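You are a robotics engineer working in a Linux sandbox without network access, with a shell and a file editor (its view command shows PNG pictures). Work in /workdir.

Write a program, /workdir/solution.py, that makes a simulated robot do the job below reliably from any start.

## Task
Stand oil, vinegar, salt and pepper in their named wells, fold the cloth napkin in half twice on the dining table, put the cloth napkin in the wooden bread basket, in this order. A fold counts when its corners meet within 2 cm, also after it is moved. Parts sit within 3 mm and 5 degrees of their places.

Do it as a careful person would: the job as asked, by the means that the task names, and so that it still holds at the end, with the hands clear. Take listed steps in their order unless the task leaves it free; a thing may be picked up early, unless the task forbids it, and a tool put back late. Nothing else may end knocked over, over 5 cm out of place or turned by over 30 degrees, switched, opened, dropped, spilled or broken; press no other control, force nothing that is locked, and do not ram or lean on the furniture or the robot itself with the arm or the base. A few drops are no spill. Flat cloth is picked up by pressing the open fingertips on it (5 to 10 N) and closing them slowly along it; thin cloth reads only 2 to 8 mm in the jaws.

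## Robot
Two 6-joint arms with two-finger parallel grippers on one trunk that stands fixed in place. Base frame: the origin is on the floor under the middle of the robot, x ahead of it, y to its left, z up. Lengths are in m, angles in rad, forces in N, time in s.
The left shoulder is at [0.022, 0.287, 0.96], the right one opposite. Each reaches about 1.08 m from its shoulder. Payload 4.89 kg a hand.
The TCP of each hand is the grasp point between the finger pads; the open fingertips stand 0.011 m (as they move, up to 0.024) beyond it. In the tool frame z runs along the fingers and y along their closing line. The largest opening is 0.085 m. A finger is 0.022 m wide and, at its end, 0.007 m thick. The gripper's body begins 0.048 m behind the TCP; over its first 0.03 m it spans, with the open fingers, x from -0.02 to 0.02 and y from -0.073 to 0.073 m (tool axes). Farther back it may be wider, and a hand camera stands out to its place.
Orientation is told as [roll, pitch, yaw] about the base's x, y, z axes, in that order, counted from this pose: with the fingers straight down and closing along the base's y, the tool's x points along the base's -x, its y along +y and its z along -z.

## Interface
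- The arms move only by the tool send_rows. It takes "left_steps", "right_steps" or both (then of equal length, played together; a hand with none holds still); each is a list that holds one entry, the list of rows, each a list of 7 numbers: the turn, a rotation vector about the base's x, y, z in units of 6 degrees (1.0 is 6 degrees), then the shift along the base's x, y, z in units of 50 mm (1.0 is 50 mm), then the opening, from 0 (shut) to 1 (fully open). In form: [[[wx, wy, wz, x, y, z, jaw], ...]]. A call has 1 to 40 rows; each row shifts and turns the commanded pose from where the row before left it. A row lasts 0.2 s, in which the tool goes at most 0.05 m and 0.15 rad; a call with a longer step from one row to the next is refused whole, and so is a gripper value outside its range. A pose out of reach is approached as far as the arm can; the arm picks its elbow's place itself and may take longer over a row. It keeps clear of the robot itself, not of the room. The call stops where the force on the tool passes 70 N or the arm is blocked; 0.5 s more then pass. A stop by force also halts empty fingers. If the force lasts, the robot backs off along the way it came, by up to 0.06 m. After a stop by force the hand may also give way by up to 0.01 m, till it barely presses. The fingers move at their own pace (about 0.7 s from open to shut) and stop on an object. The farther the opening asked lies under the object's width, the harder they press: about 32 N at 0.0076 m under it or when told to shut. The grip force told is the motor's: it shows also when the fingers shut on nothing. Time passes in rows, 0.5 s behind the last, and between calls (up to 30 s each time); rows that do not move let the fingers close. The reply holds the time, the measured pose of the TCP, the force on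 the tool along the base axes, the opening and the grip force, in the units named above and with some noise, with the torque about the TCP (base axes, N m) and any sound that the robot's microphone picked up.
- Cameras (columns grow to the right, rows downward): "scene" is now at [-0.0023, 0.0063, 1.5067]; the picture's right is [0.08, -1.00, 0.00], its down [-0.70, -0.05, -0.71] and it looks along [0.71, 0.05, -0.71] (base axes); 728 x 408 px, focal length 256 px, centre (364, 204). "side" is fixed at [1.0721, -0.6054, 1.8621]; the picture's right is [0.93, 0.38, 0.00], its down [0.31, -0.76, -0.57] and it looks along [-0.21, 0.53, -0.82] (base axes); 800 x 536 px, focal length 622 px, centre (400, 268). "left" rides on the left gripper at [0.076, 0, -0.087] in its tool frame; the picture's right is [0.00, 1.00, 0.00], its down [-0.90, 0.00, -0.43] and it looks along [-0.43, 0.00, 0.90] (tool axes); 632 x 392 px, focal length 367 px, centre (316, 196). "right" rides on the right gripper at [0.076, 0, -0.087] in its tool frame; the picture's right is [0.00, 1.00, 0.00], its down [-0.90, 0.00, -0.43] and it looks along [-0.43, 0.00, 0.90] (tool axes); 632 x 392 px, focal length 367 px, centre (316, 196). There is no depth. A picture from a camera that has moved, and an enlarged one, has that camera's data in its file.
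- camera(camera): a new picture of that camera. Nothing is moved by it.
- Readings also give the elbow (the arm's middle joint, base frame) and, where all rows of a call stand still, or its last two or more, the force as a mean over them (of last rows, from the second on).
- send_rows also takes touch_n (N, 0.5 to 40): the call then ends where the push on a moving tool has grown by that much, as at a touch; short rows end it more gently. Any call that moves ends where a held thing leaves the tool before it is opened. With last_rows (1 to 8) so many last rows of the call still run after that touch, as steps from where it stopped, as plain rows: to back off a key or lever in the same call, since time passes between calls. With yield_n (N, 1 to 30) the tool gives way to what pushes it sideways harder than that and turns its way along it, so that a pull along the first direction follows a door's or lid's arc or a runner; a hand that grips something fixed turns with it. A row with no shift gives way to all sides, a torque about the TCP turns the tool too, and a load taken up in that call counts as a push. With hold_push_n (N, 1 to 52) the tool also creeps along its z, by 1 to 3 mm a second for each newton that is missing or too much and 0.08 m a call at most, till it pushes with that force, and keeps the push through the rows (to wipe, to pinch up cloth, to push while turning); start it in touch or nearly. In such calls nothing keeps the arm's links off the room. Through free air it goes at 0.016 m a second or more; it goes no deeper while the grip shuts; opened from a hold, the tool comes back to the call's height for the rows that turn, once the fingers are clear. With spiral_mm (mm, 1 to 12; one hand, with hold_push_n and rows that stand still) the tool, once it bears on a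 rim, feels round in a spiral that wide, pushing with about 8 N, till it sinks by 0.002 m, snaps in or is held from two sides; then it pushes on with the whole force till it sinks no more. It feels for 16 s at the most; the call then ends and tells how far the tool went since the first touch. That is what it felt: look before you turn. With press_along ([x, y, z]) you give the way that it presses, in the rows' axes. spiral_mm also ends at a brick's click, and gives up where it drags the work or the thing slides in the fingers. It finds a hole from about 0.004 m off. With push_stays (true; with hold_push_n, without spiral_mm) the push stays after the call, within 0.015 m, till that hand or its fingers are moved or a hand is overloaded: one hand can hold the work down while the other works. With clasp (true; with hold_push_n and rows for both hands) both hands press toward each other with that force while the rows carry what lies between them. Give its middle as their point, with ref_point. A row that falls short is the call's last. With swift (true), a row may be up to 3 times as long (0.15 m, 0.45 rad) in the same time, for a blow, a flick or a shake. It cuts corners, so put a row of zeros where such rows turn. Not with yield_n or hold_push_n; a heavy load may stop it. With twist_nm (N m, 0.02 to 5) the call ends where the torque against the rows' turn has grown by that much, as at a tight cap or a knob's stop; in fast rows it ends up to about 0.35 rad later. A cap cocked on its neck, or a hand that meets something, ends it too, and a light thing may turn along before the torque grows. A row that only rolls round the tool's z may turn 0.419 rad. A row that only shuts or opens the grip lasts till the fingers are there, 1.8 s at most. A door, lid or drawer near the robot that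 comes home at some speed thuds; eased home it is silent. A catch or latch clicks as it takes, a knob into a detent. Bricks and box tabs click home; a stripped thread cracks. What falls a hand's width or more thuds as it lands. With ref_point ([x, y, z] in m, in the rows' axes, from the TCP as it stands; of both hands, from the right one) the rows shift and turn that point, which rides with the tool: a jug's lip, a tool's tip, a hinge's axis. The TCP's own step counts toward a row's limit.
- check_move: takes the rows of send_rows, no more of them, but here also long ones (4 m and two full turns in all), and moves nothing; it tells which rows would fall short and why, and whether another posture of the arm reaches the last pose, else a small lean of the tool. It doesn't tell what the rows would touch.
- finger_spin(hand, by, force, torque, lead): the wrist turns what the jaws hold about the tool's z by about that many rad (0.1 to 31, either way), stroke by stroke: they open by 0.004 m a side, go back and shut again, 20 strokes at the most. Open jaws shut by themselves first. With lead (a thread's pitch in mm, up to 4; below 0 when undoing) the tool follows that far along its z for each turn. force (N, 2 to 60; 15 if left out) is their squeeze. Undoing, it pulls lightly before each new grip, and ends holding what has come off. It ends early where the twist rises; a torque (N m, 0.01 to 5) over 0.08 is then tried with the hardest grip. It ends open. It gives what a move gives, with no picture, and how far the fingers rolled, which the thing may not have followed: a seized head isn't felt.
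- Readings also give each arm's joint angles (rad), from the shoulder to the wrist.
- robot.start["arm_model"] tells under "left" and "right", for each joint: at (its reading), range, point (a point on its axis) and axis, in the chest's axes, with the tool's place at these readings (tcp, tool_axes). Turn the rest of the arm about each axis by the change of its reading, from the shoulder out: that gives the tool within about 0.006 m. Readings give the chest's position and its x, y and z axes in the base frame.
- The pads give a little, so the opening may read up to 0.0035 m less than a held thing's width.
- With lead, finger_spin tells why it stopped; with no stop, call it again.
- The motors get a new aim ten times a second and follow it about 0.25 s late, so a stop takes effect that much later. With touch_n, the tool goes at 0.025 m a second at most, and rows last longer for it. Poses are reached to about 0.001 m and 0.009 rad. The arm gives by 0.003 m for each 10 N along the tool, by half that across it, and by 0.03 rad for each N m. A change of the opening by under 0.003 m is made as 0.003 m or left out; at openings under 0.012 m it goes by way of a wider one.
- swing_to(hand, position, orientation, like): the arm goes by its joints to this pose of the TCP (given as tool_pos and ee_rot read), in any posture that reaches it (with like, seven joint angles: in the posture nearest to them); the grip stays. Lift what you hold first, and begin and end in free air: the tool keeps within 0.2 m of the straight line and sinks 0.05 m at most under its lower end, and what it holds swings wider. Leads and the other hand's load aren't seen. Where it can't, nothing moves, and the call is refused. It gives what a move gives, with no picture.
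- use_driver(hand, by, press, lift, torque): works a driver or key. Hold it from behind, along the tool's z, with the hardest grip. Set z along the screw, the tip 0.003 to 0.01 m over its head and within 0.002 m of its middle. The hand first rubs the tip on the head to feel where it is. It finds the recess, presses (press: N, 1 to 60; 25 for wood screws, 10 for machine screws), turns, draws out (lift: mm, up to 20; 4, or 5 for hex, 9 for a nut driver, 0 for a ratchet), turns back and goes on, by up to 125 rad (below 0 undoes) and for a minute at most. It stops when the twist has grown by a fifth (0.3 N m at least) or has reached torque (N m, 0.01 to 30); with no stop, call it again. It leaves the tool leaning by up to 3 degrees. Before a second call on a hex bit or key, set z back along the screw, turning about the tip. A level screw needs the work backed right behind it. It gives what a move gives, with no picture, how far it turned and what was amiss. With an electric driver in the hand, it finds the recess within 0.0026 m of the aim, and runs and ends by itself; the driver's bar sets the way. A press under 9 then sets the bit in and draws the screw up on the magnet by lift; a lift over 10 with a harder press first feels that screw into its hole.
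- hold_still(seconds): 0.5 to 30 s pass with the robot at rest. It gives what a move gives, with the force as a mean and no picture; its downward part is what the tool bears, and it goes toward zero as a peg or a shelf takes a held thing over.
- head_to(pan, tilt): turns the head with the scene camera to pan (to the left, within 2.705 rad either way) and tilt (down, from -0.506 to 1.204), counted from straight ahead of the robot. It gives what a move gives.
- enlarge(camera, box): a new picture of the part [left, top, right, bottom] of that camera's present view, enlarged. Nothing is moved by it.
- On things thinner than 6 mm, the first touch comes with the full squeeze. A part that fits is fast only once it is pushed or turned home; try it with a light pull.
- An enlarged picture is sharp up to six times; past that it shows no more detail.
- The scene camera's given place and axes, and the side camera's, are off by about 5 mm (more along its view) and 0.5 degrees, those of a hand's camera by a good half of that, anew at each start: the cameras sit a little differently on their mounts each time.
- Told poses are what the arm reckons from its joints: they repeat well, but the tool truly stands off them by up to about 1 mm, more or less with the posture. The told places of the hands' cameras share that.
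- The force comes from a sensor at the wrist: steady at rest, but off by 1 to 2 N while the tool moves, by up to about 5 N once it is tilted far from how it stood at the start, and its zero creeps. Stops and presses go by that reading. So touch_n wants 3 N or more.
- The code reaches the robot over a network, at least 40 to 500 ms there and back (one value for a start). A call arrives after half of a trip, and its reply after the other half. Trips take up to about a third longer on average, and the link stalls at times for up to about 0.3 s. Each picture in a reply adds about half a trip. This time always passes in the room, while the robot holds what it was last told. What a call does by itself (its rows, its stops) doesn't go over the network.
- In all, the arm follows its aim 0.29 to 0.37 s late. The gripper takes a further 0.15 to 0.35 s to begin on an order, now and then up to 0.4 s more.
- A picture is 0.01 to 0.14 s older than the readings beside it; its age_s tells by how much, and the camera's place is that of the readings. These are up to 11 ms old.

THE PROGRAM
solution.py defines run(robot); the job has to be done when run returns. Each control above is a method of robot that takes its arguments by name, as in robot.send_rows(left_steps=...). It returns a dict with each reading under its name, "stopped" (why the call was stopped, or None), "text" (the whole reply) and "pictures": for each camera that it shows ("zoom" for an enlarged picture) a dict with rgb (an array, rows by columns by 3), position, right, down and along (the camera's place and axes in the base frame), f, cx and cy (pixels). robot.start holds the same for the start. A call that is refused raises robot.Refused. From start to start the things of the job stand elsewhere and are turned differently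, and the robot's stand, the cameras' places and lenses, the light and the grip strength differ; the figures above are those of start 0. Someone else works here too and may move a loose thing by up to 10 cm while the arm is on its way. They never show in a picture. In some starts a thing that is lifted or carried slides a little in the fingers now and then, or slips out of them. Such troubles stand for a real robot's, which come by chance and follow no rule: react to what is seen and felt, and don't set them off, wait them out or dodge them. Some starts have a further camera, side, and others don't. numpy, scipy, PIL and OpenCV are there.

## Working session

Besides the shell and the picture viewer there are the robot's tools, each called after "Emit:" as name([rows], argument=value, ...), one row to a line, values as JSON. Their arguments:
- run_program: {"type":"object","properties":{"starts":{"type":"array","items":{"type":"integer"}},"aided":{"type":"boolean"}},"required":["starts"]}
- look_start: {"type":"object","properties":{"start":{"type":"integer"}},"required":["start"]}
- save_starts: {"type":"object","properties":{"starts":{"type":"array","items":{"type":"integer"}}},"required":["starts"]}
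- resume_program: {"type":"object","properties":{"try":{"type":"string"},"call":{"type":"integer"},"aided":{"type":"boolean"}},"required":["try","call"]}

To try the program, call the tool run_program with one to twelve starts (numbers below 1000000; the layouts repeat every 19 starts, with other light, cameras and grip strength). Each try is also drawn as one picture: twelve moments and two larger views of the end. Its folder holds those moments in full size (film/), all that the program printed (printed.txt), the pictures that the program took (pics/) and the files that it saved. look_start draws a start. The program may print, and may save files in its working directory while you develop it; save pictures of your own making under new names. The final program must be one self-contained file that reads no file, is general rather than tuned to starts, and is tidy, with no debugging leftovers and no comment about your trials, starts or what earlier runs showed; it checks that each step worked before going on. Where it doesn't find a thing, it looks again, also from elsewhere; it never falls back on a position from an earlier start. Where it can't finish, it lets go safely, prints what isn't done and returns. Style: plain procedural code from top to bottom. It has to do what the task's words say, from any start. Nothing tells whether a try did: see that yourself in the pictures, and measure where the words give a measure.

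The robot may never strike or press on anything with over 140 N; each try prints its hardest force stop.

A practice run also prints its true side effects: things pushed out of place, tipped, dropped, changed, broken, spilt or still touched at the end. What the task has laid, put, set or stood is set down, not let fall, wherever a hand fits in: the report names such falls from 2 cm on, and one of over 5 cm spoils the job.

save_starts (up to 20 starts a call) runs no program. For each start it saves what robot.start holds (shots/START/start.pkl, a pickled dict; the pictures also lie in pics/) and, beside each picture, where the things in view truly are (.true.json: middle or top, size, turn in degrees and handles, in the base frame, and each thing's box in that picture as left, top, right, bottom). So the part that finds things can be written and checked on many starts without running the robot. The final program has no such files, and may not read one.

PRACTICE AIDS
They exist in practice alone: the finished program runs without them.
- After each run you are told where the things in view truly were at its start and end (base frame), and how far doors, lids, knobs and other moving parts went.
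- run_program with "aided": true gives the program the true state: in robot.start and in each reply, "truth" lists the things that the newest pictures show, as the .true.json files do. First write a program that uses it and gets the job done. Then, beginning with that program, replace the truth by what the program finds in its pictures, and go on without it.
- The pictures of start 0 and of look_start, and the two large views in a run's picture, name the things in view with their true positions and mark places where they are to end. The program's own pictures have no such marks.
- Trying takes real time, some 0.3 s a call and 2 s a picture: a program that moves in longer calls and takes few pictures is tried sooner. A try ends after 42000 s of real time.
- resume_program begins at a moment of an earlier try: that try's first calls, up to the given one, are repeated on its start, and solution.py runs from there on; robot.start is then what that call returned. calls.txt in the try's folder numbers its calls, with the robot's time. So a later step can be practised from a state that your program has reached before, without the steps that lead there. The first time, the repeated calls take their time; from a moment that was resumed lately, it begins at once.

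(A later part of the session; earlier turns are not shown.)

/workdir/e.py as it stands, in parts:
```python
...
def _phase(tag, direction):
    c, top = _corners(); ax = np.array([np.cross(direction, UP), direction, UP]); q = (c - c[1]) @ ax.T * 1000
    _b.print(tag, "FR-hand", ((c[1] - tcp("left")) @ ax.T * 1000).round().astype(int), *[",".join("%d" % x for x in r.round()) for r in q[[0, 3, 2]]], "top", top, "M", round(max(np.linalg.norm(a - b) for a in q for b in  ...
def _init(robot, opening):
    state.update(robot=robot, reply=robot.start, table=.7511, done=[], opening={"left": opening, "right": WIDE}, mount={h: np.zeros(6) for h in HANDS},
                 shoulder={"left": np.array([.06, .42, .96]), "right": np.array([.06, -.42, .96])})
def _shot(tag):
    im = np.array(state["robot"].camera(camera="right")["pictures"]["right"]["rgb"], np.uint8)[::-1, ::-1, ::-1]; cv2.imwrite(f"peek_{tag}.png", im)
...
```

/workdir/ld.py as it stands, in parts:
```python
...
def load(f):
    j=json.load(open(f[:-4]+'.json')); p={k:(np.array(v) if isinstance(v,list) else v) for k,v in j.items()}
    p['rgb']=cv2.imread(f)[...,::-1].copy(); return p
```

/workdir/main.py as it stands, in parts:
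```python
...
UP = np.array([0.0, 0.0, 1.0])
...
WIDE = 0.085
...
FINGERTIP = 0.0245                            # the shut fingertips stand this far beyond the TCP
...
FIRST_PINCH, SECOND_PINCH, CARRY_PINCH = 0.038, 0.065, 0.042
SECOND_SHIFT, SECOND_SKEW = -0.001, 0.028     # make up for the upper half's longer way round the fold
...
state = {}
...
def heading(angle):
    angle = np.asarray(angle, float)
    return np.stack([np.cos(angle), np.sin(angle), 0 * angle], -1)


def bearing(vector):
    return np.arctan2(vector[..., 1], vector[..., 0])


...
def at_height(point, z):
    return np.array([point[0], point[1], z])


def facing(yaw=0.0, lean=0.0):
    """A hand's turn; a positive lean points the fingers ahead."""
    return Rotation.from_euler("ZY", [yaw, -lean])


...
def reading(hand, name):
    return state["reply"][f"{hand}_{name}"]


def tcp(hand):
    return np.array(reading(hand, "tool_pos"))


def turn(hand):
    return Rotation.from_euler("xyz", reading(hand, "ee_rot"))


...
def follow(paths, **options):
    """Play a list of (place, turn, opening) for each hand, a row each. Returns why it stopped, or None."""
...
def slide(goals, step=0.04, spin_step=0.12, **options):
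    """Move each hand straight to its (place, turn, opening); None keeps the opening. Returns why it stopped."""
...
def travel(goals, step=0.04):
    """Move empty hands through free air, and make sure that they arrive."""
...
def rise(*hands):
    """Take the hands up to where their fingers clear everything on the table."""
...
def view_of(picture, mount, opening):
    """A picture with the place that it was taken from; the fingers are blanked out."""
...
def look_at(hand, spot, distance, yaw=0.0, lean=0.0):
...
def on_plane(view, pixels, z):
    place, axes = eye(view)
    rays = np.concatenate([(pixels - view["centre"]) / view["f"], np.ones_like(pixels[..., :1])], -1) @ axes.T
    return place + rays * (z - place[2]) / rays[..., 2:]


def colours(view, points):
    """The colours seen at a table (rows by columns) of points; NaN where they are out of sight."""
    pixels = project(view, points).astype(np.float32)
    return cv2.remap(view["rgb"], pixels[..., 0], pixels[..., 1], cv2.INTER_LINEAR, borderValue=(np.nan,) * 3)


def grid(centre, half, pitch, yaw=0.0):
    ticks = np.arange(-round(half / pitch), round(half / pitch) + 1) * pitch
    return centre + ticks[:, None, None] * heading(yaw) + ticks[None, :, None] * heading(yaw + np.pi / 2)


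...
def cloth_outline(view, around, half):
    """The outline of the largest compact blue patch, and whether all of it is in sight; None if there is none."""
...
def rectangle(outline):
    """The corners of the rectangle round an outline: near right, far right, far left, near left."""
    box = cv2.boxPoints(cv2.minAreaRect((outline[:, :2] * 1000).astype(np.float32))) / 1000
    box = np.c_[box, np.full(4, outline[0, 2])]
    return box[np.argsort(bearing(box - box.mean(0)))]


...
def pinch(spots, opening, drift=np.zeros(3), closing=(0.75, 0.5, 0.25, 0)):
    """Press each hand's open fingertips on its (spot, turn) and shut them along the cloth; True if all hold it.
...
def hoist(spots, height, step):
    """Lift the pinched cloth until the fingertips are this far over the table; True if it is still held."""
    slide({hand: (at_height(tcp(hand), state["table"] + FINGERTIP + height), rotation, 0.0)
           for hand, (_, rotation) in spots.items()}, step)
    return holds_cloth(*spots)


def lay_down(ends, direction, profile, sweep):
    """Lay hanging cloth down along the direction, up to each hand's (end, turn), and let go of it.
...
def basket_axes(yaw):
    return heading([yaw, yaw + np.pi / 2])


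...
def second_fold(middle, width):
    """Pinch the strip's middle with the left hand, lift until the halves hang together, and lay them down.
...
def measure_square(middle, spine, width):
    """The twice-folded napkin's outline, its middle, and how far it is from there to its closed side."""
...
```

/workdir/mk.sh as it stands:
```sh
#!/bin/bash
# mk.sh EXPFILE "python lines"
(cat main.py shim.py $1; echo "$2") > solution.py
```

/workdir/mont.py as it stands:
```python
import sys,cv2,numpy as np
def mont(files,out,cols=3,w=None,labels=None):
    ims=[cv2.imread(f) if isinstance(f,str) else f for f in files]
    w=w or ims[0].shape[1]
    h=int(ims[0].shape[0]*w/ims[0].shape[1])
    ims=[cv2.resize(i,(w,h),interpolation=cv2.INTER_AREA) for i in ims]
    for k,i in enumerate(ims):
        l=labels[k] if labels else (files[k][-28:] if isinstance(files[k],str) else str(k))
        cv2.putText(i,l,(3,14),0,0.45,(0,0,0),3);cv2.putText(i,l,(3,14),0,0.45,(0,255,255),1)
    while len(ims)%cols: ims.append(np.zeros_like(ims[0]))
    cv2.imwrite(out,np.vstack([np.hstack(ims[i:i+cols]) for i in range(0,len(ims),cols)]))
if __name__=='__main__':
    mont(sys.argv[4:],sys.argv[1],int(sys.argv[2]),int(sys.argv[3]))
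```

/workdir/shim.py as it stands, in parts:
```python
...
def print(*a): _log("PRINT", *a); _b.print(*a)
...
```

```bash
cd /workdir && cat exps.py; echo ----; cat v2.py | head -80; echo ----; tail -48 runs/040_start2003/calls.txt | cut -c1-110
```

```text
def _corners():
    for cam in ("scene", "left", "right"):
        _S["truth"].pop("cloth napkin", None)
        state["robot"].camera(camera=cam); o = _thing("cloth napkin")
        if o and "own_corners" in o: return np.array(o["own_corners"]), o["top_z"]
def _phase(tag, direction):
    c, top = _corners(); ax = np.array([np.cross(direction, UP), direction, UP]); q = (c - c[1]) @ ax.T * 1000
    _b.print(tag, "FR-hand", ((c[1] - tcp("left")) @ ax.T * 1000).round().astype(int), *[",".join("%d" % x for x in r.round()) for r in q[[0, 3, 2]]], "top", top, "M", round(max(np.linalg.norm(a - b) for a in q for b in q)))
def _init(robot, opening):
    state.update(robot=robot, reply=robot.start, table=.7511, done=[], opening={"left": opening, "right": WIDE}, mount={h: np.zeros(6) for h in HANDS},
                 shoulder={"left": np.array([.06, .42, .96]), "right": np.array([.06, -.42, .96])})
def _shot(tag):
    im = np.array(state["robot"].camera(camera="right")["pictures"]["right"]["rgb"], np.uint8)[::-1, ::-1, ::-1]; cv2.imwrite(f"peek_{tag}.png", im)
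----
def _run(robot):
    _init(robot, 0.0); yaw = .1124; left = heading(yaw + np.pi / 2); rotation = facing(yaw + SECOND_SKEW)
    travel({"right": (np.array([.60, -.20, .91]), facing(1.0, .65), WIDE)})
    _shot("0")
    for k, h in enumerate((.025, .05, .07, .09, .11, .125, .14, .158)):
        hoist({"left": (None, rotation)}, h, .02); _shot(str(k + 1))
    _phase("hang", left)
----
316 514.8 s send_rows
317 514.9 s camera
318 518.8 s send_rows
319 518.9 s camera
320 522.8 s send_rows
321 523.0 s camera
322 527.7 s send_rows
323 527.9 s camera
324 528.1 s camera
325 530.6 s send_rows
326 532.1 s send_rows
327 540.3 s send_rows
328 543.6 s send_rows
329 545.2 s send_rows
330 549.1 s send_rows
331 551.1 s send_rows
332 552.9 s send_rows
333 556.3 s send_rows
334 560.0 s send_rows
335 560.2 s camera
336 562.0 s send_rows
337 563.4 s send_rows
338 573.5 s send_rows
339 575.9 s send_rows
340 578.4 s send_rows
341 583.4 s send_rows
342 585.4 s send_rows
343 587.1 s send_rows
344 589.5 s send_rows
345 589.6 s camera
346 592.7 s send_rows
347 592.8 s camera
348 594.7 s send_rows
349 596.1 s send_rows
350 599.7 s send_rows
351 601.9 s send_rows
352 604.3 s send_rows
353 608.1 s send_rows
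354 610.1 s send_rows
355 611.6 s send_rows
356 613.6 s send_rows
357 613.8 s camera
358 615.4 s send_rows
359 615.6 s camera
360 617.6 s send_rows
361 619.6 s send_rows
362 619.7 s camera
363 621.8 s send_rows
```

```bash
cd /workdir && cat ld.py; echo ---; cat tops.py; echo ---; ls runs | cut -d_ -f1 | uniq -c | tail -18 | tr '\n' ';'; ls runs/037_start710/pics | tr '\n' ' ' | cut -c1-900
```

```text
import json,cv2,numpy as np
def load(f):
    j=json.load(open(f[:-4]+'.json')); p={k:(np.array(v) if isinstance(v,list) else v) for k,v in j.items()}
    p['rgb']=cv2.imread(f)[...,::-1].copy(); return p
---
"""tops.py RUN TAG: ortho pictures at the GAP moments -> my/a.png"""
import sys,glob,re,cv2,numpy as np
from main import *
from ld import load
import rs
ims=[]
for d in sorted(glob.glob(f'runs/{sys.argv[1]}_*'),key=lambda d:int(d.split('start')[1])):
    r=rs.parse(d); L=open(d+'/log.txt').read().split('\n')
    mount=np.array([float(x) for x in [l for l in L if l.startswith('   mount')][0].split('[')[1].strip(']').split()])
    fs=sorted(glob.glob(d+'/pics/*left.png'))
    for k in sys.argv[2]:
        if k not in r['gap']: continue
        c,top=r['gap'][k]; y=r['yaw'][k]; mid=c.mean(0)+(heading(y)*-.075+(heading(y+np.pi/2)*.075 if k!='1' else 0)); mid[2]=.757 if k=='3' else .753
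        best=None
        for f in fs[5:]:
            v=view_of(load(f),mount,.085)
            if v['position'][2]>1.15: continue
            o,w=cloth_outline(v,mid,.2)
            if w and np.linalg.norm(((o.min(0)+o.max(0))/2-mid)[:2])<.04 and (cv2.contourArea((o[:,:2]*1000).astype('f4'))<33000)==(k!='1'): best=v
        if best is None: continue
        h=.11 if k!='1' else .17; p=h/160
        im=np.nan_to_num(colours(best,grid(mid,h,p,y)[::-1,::-1])); im=np.clip(im*150/np.median(im[130:190,130:190,2]),0,255).astype('u1').copy()
        for q,col in zip(c,[(255,0,0),(0,255,0),(255,255,0),(255,0,255)]):
            cv2.circle(im,(int(160-(q-mid)@heading(y+np.pi/2)/p),int(160-(q-mid)@heading(y)/p)),2,col,-1)
        cv2.putText(im,f"{r['start']}:{k}",(3,14),0,.5,(255,255,0),1); ims.append(im)
n=int(sys.argv[3]) if len(sys.argv)>3 else 6
ims+=[0*ims[0]]*(-len(ims)%n)
cv2.imwrite('my/a.png',np.vstack([np.hstack(ims[i:i+n]) for i in range(0,len(ims),n)])[...,::-1])
---
      1 023;      1 024;     12 025;     12 026;      1 027;     12 028;     12 029;     12 030;     12 031;     12 032;      1 033;      1 034;      1 035;     12 036;     12 037;      1 038;      1 039;     12 040;000_left.json 000_left.png 000_right.json 000_right.png 000_scene.json 000_scene.png 000_side.json 000_side.png 003_left.json 003_left.png 006_left.json 006_left.png 009_left.json 009_left.png 011_left.json 011_left.png 014_left.json 014_left.png 016_left.json 016_left.png 020_right.json 020_right.png 023_right.json 023_right.png 025_right.json 025_right.png 028_right.json 028_right.png 030_right.json 030_right.png 034_left.json 034_left.png 037_left.json 037_left.png 039_left.json 039_left.png 042_right.json 042_right.png 043_left.json 043_left.png 057_left.json 057_left.png 071_left.json 071_left.png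 074_left.json 074_left.png 084_scene.json 084_scene.png 089_scene.json 089_scene.png 094_scene.json 094_scene.png 099_scene.json 099_scene.png 104_scene.json 104_scene.png 108_scene.json 108_scene.png 112_scene.json 112_scene.png 117_scene.json 117_scene.png 125_left.json 125_left.png 127_
```

```bash
cd /workdir && cat > sq.py <<'EOF'
"""collect rectified views of the twice-folded napkin (on table / in basket) -> my/squares.pkl"""
import sys,glob,pickle,cv2,numpy as np
from main import *
from ld import load
from multiprocessing import Pool
def one(d):
    out=[]
    for f in sorted(glob.glob(d+'/pics/*left.png'))[5:]:
        v=view_of(load(f),np.zeros(6),.085)
        ax=v['axes'].as_matrix()
        if not 1.0<v['position'][2]<1.15: continue
        spot=on_plane(v,v['centre']+[0,-48.],.753)
        o,w=cloth_outline(v,spot,.16)
        if not w: continue
        a=cv2.contourArea((o[:,:2]*1000).astype('f4'))
        if not 17000<a<31000: continue
        mid=(o.min(0)+o.max(0))/2
        if np.linalg.norm(mid-spot)>.06: continue
        out.append(dict(f=f,mid=mid,outline=o,basket=mid[1]>.25))
    return out
if __name__=='__main__':
    ds=[d for r in sys.argv[1:] for d in sorted(glob.glob(f'runs/{r}_*'))]
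    with Pool(4) as p: res=sum(p.map(one,ds),[])
    pickle.dump(res,open('my/squares.pkl','wb')); print(len(res),sum(not r['basket'] for r in res))
EOF
time python3 sq.py 018 019 025 036 037 040
cat > sqv.py <<'EOF'
import sys,pickle,cv2,numpy as np
from main import *
from ld import load
R=[r for r in pickle.load(open('my/squares.pkl','rb')) if r['basket']==(sys.argv[1]=='b') and any(f'runs/{k}' in r['f'] for k in sys.argv[2:])]
ims=[]
for r in R:
    v=view_of(load(r['f']),np.zeros(6),.085); box=rectangle(r['outline']); y=bearing(box[1]+box[2]-box[0]-box[3])
    im=np.nan_to_num(colours(v,grid(box.mean(0),.1,.001,y)[::-1,::-1])); im=np.clip(im*170/np.median(im[60:140,60:140,2]),0,255).astype('u1').copy()
    cv2.putText(im,r['f'][5:].replace('_start',':').replace('/pics/',':')[:-9],(3,12),0,.4,(255,255,0),1); ims.append(im)
n=9; ims+=[0*ims[0]]*(-len(ims)%n)
cv2.imwrite('my/a.png',np.vstack([np.hstack(ims[i:i+n]) for i in range(0,len(ims),n)])[...,::-1])
EOF
python3 sqv.py t 025 036 037 040
```

```text
139 70
real	0m12.577s
user	0m15.302s
sys	0m3.650s
```

View /workdir/my/a.png

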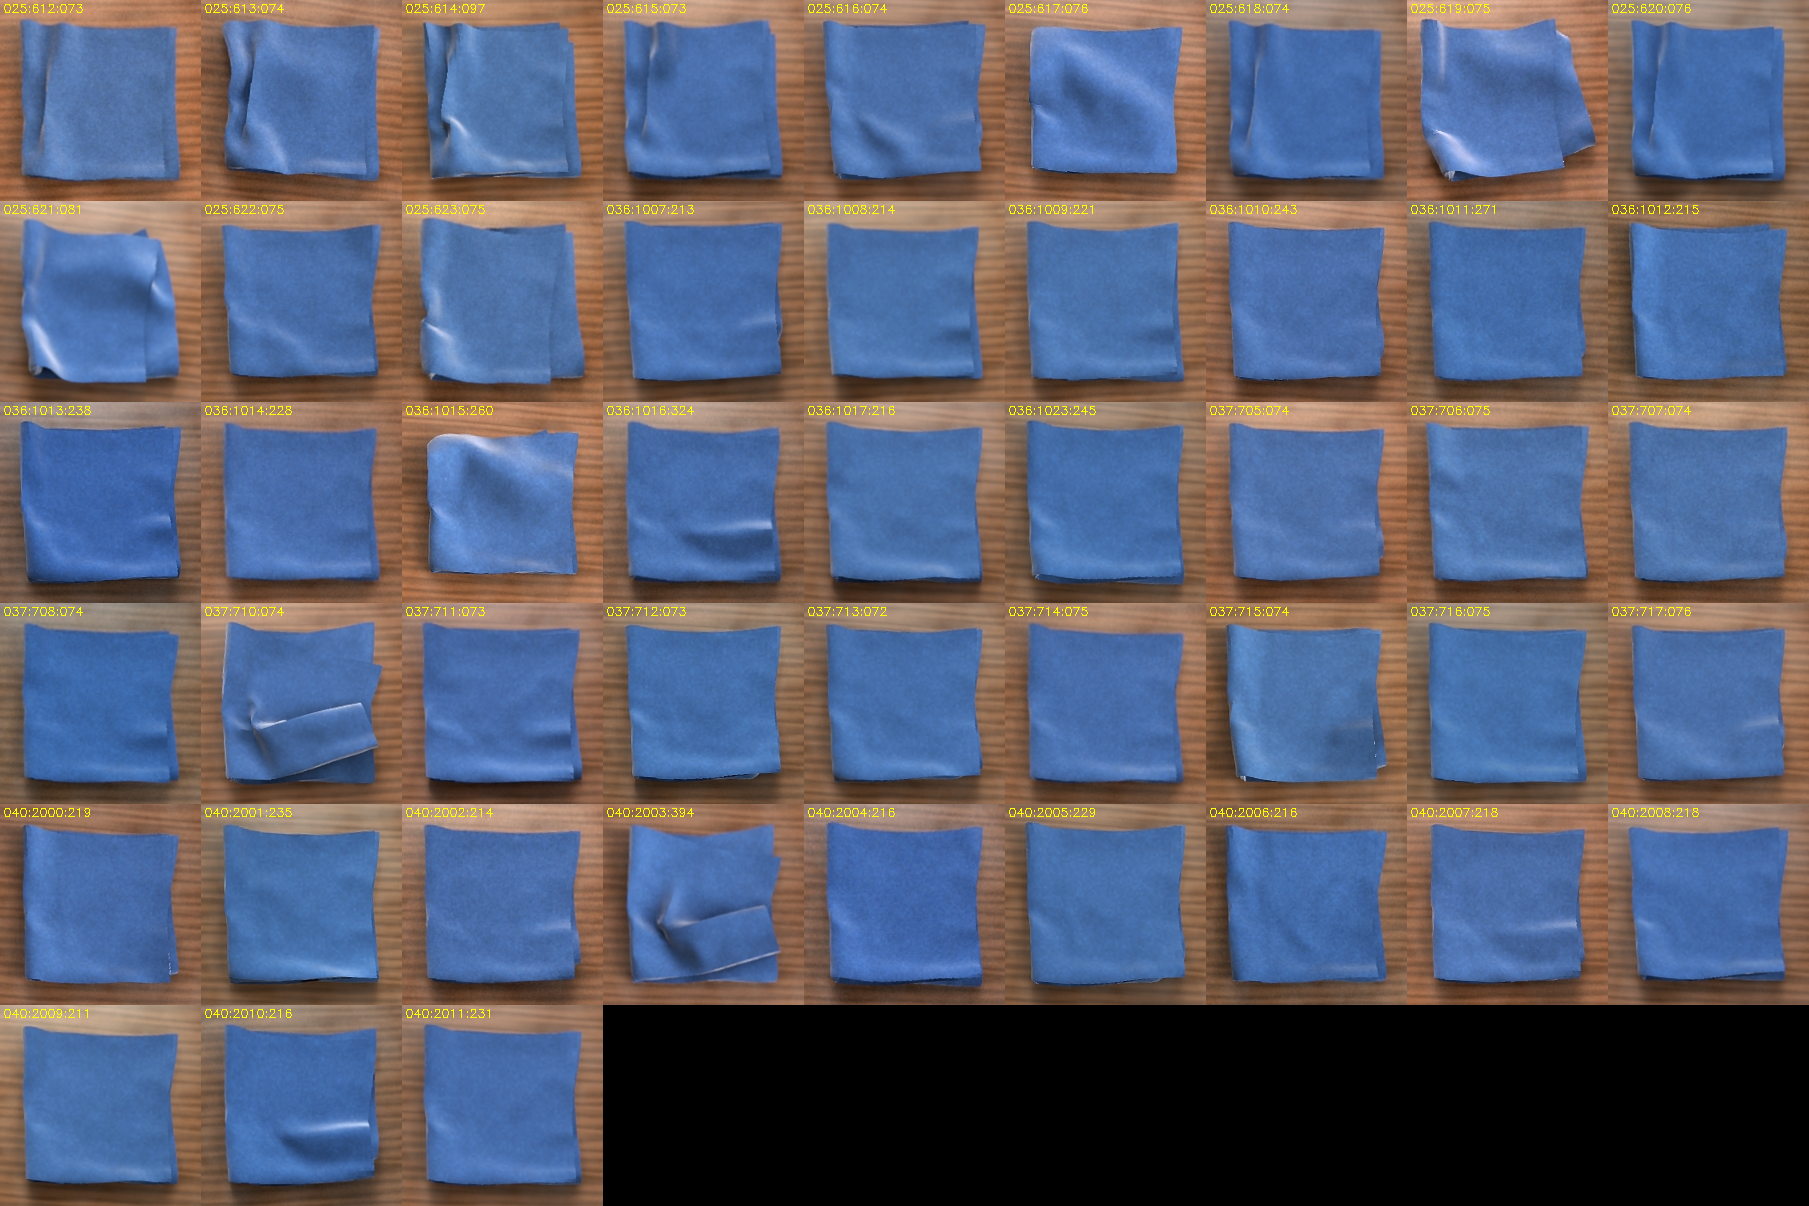

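```bash
cd /workdir && cat > v3.py <<'EOF'
def _no(): return int(_re.search(r"(\d+)_start", _os.getcwd()).group(1))
def _lshot(tag):
    im = np.array(state["robot"].camera(camera="left")["pictures"]["left"]["rgb"], np.uint8)[::-1, ::-1, ::-1]; cv2.imwrite(f"peek_{tag}.png", im)
def _run(robot):
    V = dict(du=0, dv=0, skew=SECOND_SKEW, w=SECOND_PINCH, hu=0, hv=0, tilt=0, lean=0, lay=1); V.update(_V[_no()]); _b.print(_V[_no()])
    _init(robot, SECOND_PINCH); state["table"] = tcp("left")[2] - FINGERTIP - .0035
    yaw = turn("left").as_euler("ZYX")[0] - SECOND_SKEW; ahead, left = basket_axes(yaw); middle = at_height(tcp("left") - left * SECOND_SHIFT, state["table"])
    travel({"right": (np.array([.55, -.09, .90]), facing(.55, .8), WIDE)})
    _phase("strip", left)
    rotation = facing(yaw + V["skew"]); hang = (.303 - V["w"]) / 2 + .005
    spots = {"left": (middle + left * (SECOND_SHIFT + V["dv"]) + ahead * V["du"], rotation)}
    pinch(spots, V["w"]); _shot("0"); _lshot("1")
    if V["hu"] or V["hv"] or V["lean"]:
        slide({"left": (at_height(tcp("left") + ahead * V["hu"] + left * V["hv"], state["table"] + FINGERTIP + hang + .035), facing(yaw + V["skew"], V["lean"]), 0.0)}, .02)
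    else: hoist(spots, hang + .035, .02)
    _shot("2"); _lshot("3"); _phase("hang w%.4f" % reading("left", "grip_width"), left)
    if V["lay"]:
        profile = [(0.24, hang + 0.03, 0.15), (0.185, hang - 0.015, 0.25), (0.06, 0.016, 0.5), (0, 0.012, 0.5)]
        lay_down({"left": (at_height(middle + left * 0.08, state["table"]), rotation)}, left, profile, 0.035)
        _shot("4"); look_at("left", middle + left * .03, .36); _lshot("5"); _phase("table", left)
EOF
cat exps.py v3.py > e.py && ./mk.sh e.py "_V = {41: dict()}"
```

```text
(no output)
```

Emit:
resume_program(try="040_start2003", call=337, aided=true)

```text
start 2003: the program ran to its end; ended at 597 s after 21 calls; force stops 0; side effects: none; picture: runs/041_start2003/film.png
truly, at the start (base frame, m): oil cruet middle [0.925, -0.285, 0.816], turned 0.0 degrees; vinegar cruet middle [0.85, -0.195, 0.816], turned 0.0 degrees; salt cellar middle [0.925, -0.195, 0.803], turned 0.0 degrees; pepper pot middle [0.85, -0.285, 0.803], turned 0.0 degrees; cloth napkin middle [0.821, 0.051, 0.751], its own corners [[0.686, -0.125, 0.751], [0.985, -0.085, 0.751], [0.952, 0.217, 0.751], [0.651, 0.177, 0.751]], 100% lying open; dining table top [1.0, 0.05, 0.75], turned 0.0 degrees; wooden bread basket top [0.781, 0.388, 0.754], turned -119.0 degrees; cruet stand middle [0.72, -0.24, 0.779], turned -90.0 degrees; wooden bread basket middle [0.781, 0.388, 0.77], turned -119.0 degrees; cruet board middle [0.8, -0.24, 0.758], turned -90.0 degrees
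truly, at the end (base frame, m): oil cruet middle [0.761, -0.204, 0.824], turned 0.0 degrees; vinegar cruet middle [0.761, -0.277, 0.824], turned 0.0 degrees; salt cellar middle [0.693, -0.205, 0.811], turned -171.0 degrees; pepper pot middle [0.692, -0.277, 0.811], turned 1.0 degrees; cloth napkin middle [0.752, 0.075, 0.753], its own corners [[0.839, 0.006, 0.751], [0.836, 0.01, 0.755], [0.837, 0.015, 0.751], [0.832, 0.015, 0.752]], 27% lying open; dining table top [1.0, 0.05, 0.75], turned 0.0 degrees; wooden bread basket top [0.781, 0.388, 0.754], turned -119.0 degrees; cruet stand middle [0.72, -0.24, 0.779], turned -90.0 degrees; cruet board middle [0.8, -0.24, 0.758], turned -90.0 degrees; wooden bread basket middle [0.781, 0.388, 0.77], turned -119.0 degrees
truly, parts that move: green mailer right front ear turns from 90 (shut) to 0 (open) degrees: -0 at the start, -0 to -0 on the way, -0 at the end; green mailer front wall turns from 90 (shut) to 0 (open) degrees: 0 at the start, 0 to 0 on the way, 0 at the end; green mailer left front ear turns from 90 (shut) to 0 (open) degrees: -0 at the start, -0 to -0 on the way, -0 at the end
{}
strip FR-hand [  71 -151  -26] 0,-5,-2 1,299,-2 2,304,-2 top 0.764 M 309
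hang w0.0023 FR-hand [  68   -9 -146] 6,12,-4 6,17,3 9,20,2 top 0.933 M 22
table FR-hand [ 112  -70 -251] 3,-4,-4 -3,5,-3 2,5,-4 top 0.766 M 11
```

```bash
cd /workdir && python3 mont.py my/a.png 3 632 runs/041_start2003/peek_*.png
```

```text
(no output)
```

View /workdir/my/a.png

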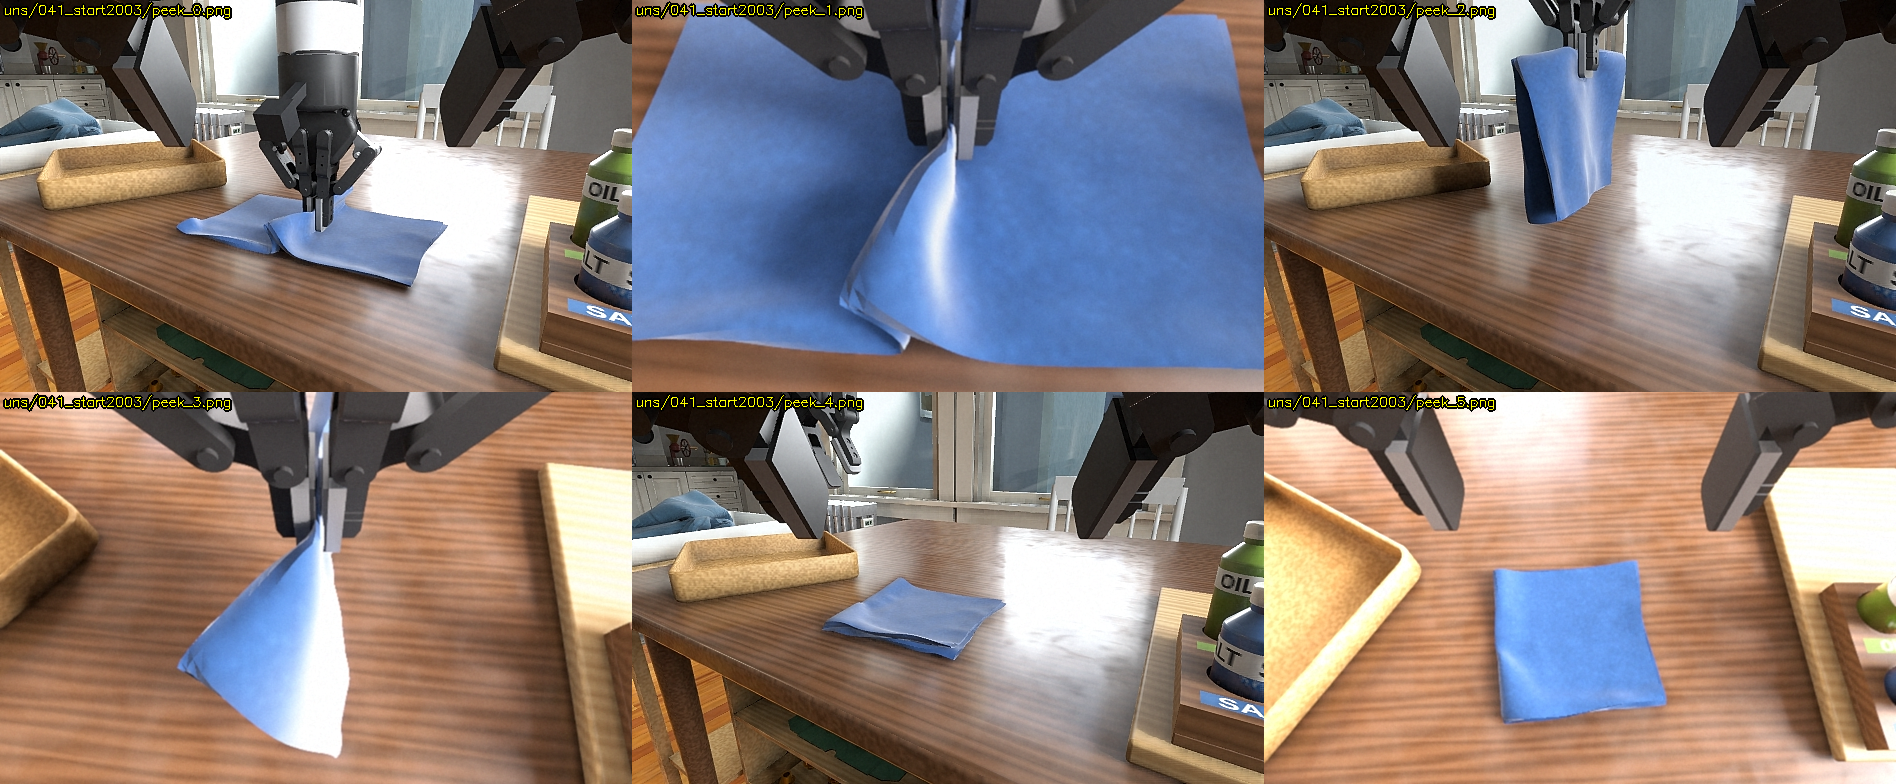

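```bash
cd /workdir && cat > v4.py <<'EOF'
def _lshot(tag):
    im = np.array(state["robot"].camera(camera="left")["pictures"]["left"]["rgb"], np.uint8)[::-1, ::-1, ::-1]; cv2.imwrite(f"peek_{tag}.png", im)
def _run(robot):
    _init(robot, 0.0); state["table"] = .7511
    yaw = turn("left").as_euler("ZYX")[0] - SECOND_SKEW; ahead, left = basket_axes(yaw); middle = at_height(tcp("left") - left * SECOND_SHIFT, state["table"])
    _b.print(tcp("left"), yaw, reading("left", "grip_width"))
    travel({"right": (np.array([.55, -.09, .90]), facing(.55, .8), WIDE)})
    _shot("0"); _lshot("1")
    follow({"left": [(tcp("left"), turn("left"), o) for o in (0, 0, .015, .03, .045, .06, .075, .075)]}, hold_push_n=4)
    _shot("2"); _lshot("3")
    rise("left"); _shot("4"); look_at("left", middle, .36); _lshot("5"); _phase("strip", left)
    middle, spine = second_fold(middle, .303)
    _shot("6"); look_at("left", middle, .36); _lshot("7"); _phase("table", left)
EOF
cat exps.py v4.py > e.py && ./mk.sh e.py ""
```

```text
(no output)
```

Emit:
resume_program(try="040_start2003", call=338, aided=true)

```text
start 2003: the program ran to its end; ended at 586 s after 14 calls; force stops 0; side effects: none; picture: runs/042_start2003/film.png
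truly, at the start (base frame, m): oil cruet middle [0.925, -0.285, 0.816], turned 0.0 degrees; vinegar cruet middle [0.85, -0.195, 0.816], turned 0.0 degrees; salt cellar middle [0.925, -0.195, 0.803], turned 0.0 degrees; pepper pot middle [0.85, -0.285, 0.803], turned 0.0 degrees; cloth napkin middle [0.821, 0.051, 0.751], its own corners [[0.686, -0.125, 0.751], [0.985, -0.085, 0.751], [0.952, 0.217, 0.751], [0.651, 0.177, 0.751]], 100% lying open; dining table top [1.0, 0.05, 0.75], turned 0.0 degrees; wooden bread basket top [0.781, 0.388, 0.754], turned -119.0 degrees; cruet stand middle [0.72, -0.24, 0.779], turned -90.0 degrees; wooden bread basket middle [0.781, 0.388, 0.77], turned -119.0 degrees; cruet board middle [0.8, -0.24, 0.758], turned -90.0 degrees
truly, at the end (base frame, m): oil cruet middle [0.761, -0.204, 0.824], turned 0.0 degrees; vinegar cruet middle [0.761, -0.277, 0.824], turned 0.0 degrees; salt cellar middle [0.693, -0.205, 0.811], turned -171.0 degrees; pepper pot middle [0.692, -0.277, 0.811], turned 1.0 degrees; cloth napkin middle [0.756, 0.039, 0.753], its own corners [[0.851, -0.097, 0.751], [0.849, -0.09, 0.753], [0.814, 0.186, 0.752], [0.814, 0.182, 0.751]], 49% lying open; dining table top [1.0, 0.05, 0.75], turned 0.0 degrees; wooden bread basket top [0.781, 0.388, 0.754], turned -119.0 degrees; cruet stand middle [0.72, -0.24, 0.779], turned -90.0 degrees; cruet board middle [0.8, -0.24, 0.758], turned -90.0 degrees; wooden bread basket middle [0.781, 0.388, 0.77], turned -119.0 degrees
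truly, parts that move: green mailer right front ear turns from 90 (shut) to 0 (open) degrees: -0 at the start, -0 to -0 on the way, -0 at the end; green mailer front wall turns from 90 (shut) to 0 (open) degrees: 0 at the start, 0 to 0 on the way, 0 at the end
[0.7581 0.0371 0.7754] 0.10700000000000001 0.0023
strip FR-hand [ 112 -141 -253] 1,-7,-2 -6,274,-2 -5,278,-1 top 0.775 M 285
```

```bash
cd /workdir && cp main.py solution.py && python3 mont.py my/a.png 3 632 runs/042_start2003/peek_*.png
```

```text
(no output)
```

View /workdir/my/a.png

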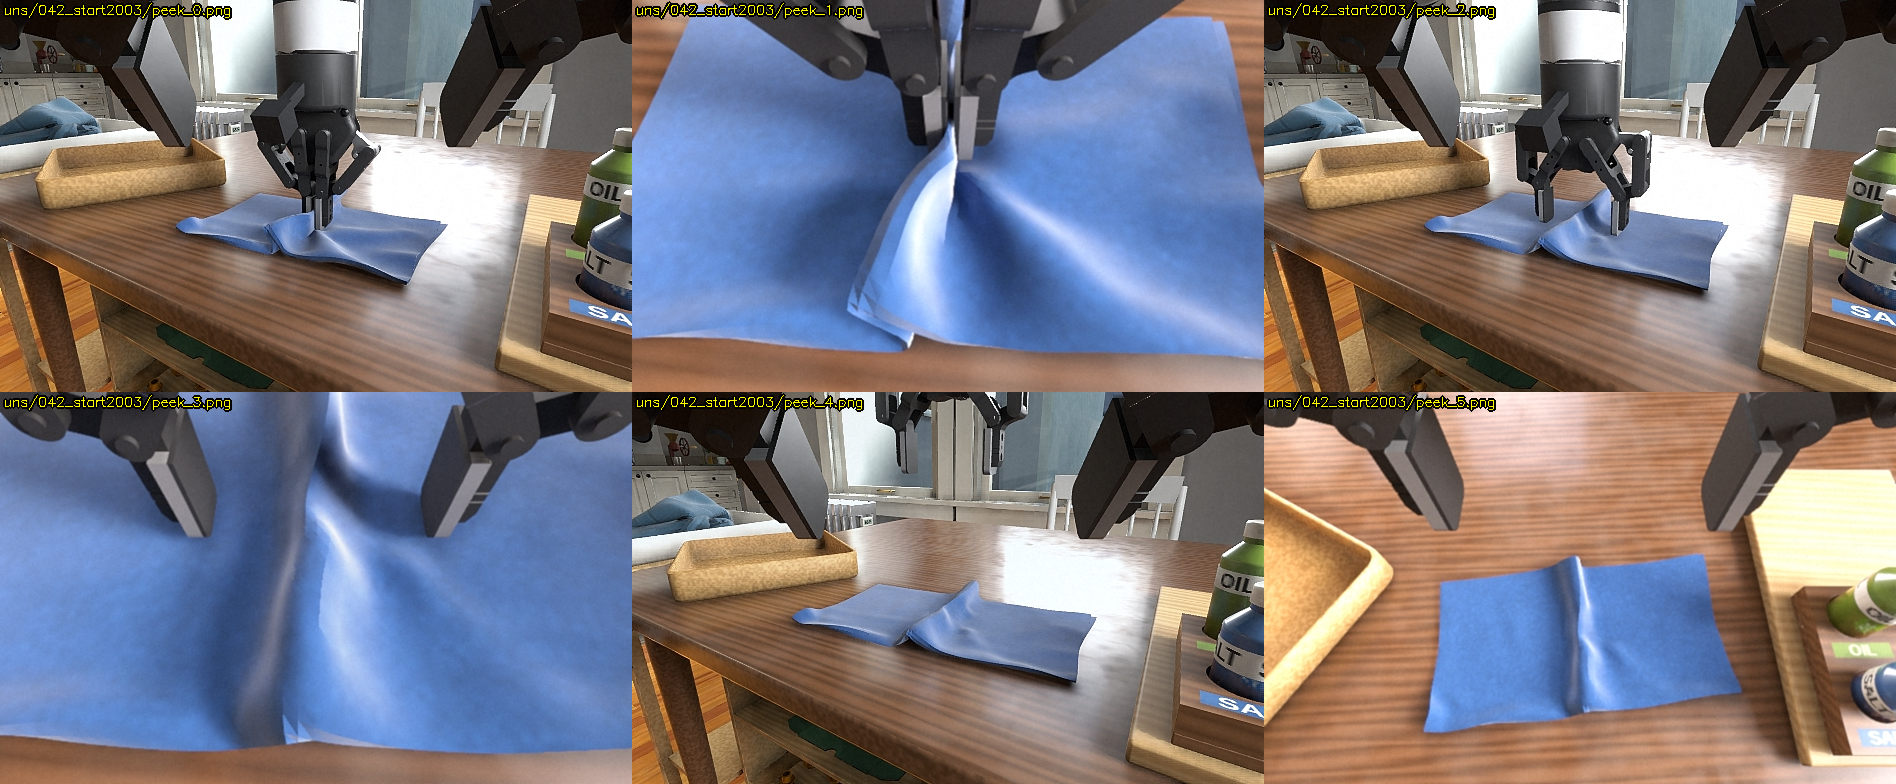

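```bash
cd /workdir && cat > v5.py <<'EOF'
def _lshot(tag):
    im = np.array(state["robot"].camera(camera="left")["pictures"]["left"]["rgb"], np.uint8)[::-1, ::-1, ::-1]; cv2.imwrite(f"peek_{tag}.png", im)
def _drop(w): return .0567 - np.sqrt(.057 ** 2 - (w / 2 - .006) ** 2)
def _spread(spot, rotation, w0, w1, push):
    for height, step in ((0.05, 0.04), (0.008, 0.02)):
        slide({"left": (at_height(spot, state["table"] + FINGERTIP + height), rotation, w0)}, step)
    follow({"left": [(tcp("left"), turn("left"), w0)] * 6}, hold_push_n=push)
    z0 = tcp("left")[2]; f0 = reading("left", "force")
    follow({"left": [(tcp("left") - UP * (_drop(w) - _drop(w0)), turn("left"), w) for w in [*np.linspace(w0, w1, 8), w1, w1]]}, hold_push_n=push)
    _b.print("z", round(z0, 4), f0, round(tcp("left")[2], 4), reading("left", "force"), reading("left", "grip_width"))
def _run(robot):
    _init(robot, WIDE); state["table"] = .7511
    left = heading(.107 + np.pi / 2); ahead = np.cross(left, UP)
    travel({"right": (np.array([.55, -.09, .90]), facing(.55, .8), WIDE)})
    outline, middle, half = measure_square(np.array([.755, .07, .7511]), left, .303)
    _lshot("00"); _shot("01"); _phase("start", left)
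    for k, (u, v, w0, w1, push) in enumerate(_P):
        _spread(middle + ahead * u + left * v, facing(bearing(-left)), w0, w1, push)
        _shot(f"{k+1}1"); rise("left"); look_at("left", middle, .36); _lshot(f"{k+1}2"); _phase("pass", left)
EOF
cat exps.py v5.py > e.py && ./mk.sh e.py "_P = [(0, -.05, .03, .085, 3), (0, -.05, .03, .085, 3), (0, -.05, .03, .085, 6)]"
```

```text
(no output)
```

Emit:
resume_program(try="040_start2003", call=347, aided=true)

```text
start 2003: the program ran to its end; ended at 646 s after 36 calls; force stops 0; side effects: none; picture: runs/043_start2003/film.png
truly, at the start (base frame, m): oil cruet middle [0.925, -0.285, 0.816], turned 0.0 degrees; vinegar cruet middle [0.85, -0.195, 0.816], turned 0.0 degrees; salt cellar middle [0.925, -0.195, 0.803], turned 0.0 degrees; pepper pot middle [0.85, -0.285, 0.803], turned 0.0 degrees; cloth napkin middle [0.821, 0.051, 0.751], its own corners [[0.686, -0.125, 0.751], [0.985, -0.085, 0.751], [0.952, 0.217, 0.751], [0.651, 0.177, 0.751]], 100% lying open; dining table top [1.0, 0.05, 0.75], turned 0.0 degrees; wooden bread basket top [0.781, 0.388, 0.754], turned -119.0 degrees; cruet stand middle [0.72, -0.24, 0.779], turned -90.0 degrees; wooden bread basket middle [0.781, 0.388, 0.77], turned -119.0 degrees; cruet board middle [0.8, -0.24, 0.758], turned -90.0 degrees
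truly, at the end (base frame, m): oil cruet middle [0.761, -0.204, 0.824], turned 0.0 degrees; vinegar cruet middle [0.761, -0.277, 0.824], turned 0.0 degrees; salt cellar middle [0.693, -0.205, 0.811], turned -171.0 degrees; pepper pot middle [0.692, -0.277, 0.811], turned 1.0 degrees; cloth napkin middle [0.736, 0.067, 0.753], its own corners [[0.816, -0.014, 0.751], [0.769, -0.019, 0.755], [0.807, -0.006, 0.751], [0.803, -0.006, 0.752]], 26% lying open; dining table top [1.0, 0.05, 0.75], turned 0.0 degrees; wooden bread basket top [0.781, 0.388, 0.754], turned -119.0 degrees; cruet stand middle [0.72, -0.24, 0.779], turned -90.0 degrees; cruet board middle [0.8, -0.24, 0.758], turned -90.0 degrees; wooden bread basket middle [0.781, 0.388, 0.77], turned -119.0 degrees
truly, parts that move: green mailer right front ear turns from 90 (shut) to 0 (open) degrees: -0 at the start, -0 to -0 on the way, -0 at the end; green mailer front wall turns from 90 (shut) to 0 (open) degrees: 0 at the start, 0 to 0 on the way, 0 at the end
start FR-hand [  81  -82 -254] 36,6,-5 21,13,-4 26,13,-5 top 0.781 M 37
z 0.7798 [0.9, 0.4, 1.1] 0.7633 [0.5, 0.4, 2.0] 0.0851
pass FR-hand [  81  -87 -249] 38,8,-6 24,15,-5 28,15,-6 top 0.771 M 39
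z 0.7793 [0.3, -0.1, 1.0] 0.763 [0.2, -1.3, 4.2] 0.0851
pass FR-hand [  75  -89 -248] 42,7,-6 28,14,-5 32,14,-6 top 0.772 M 43
z 0.7757 [-0.5, 0.8, 6.3] 0.7628 [0.5, -0.1, 4.9] 0.0851
pass FR-hand [  43  -97 -252] 47,0,-4 35,9,-3 39,9,-4 top 0.772 M 47
```

```bash
cd /workdir && cp main.py solution.py && python3 mont.py my/a.png 4 474 runs/043_start2003/peek_*.png
```

```text
(no output)
```

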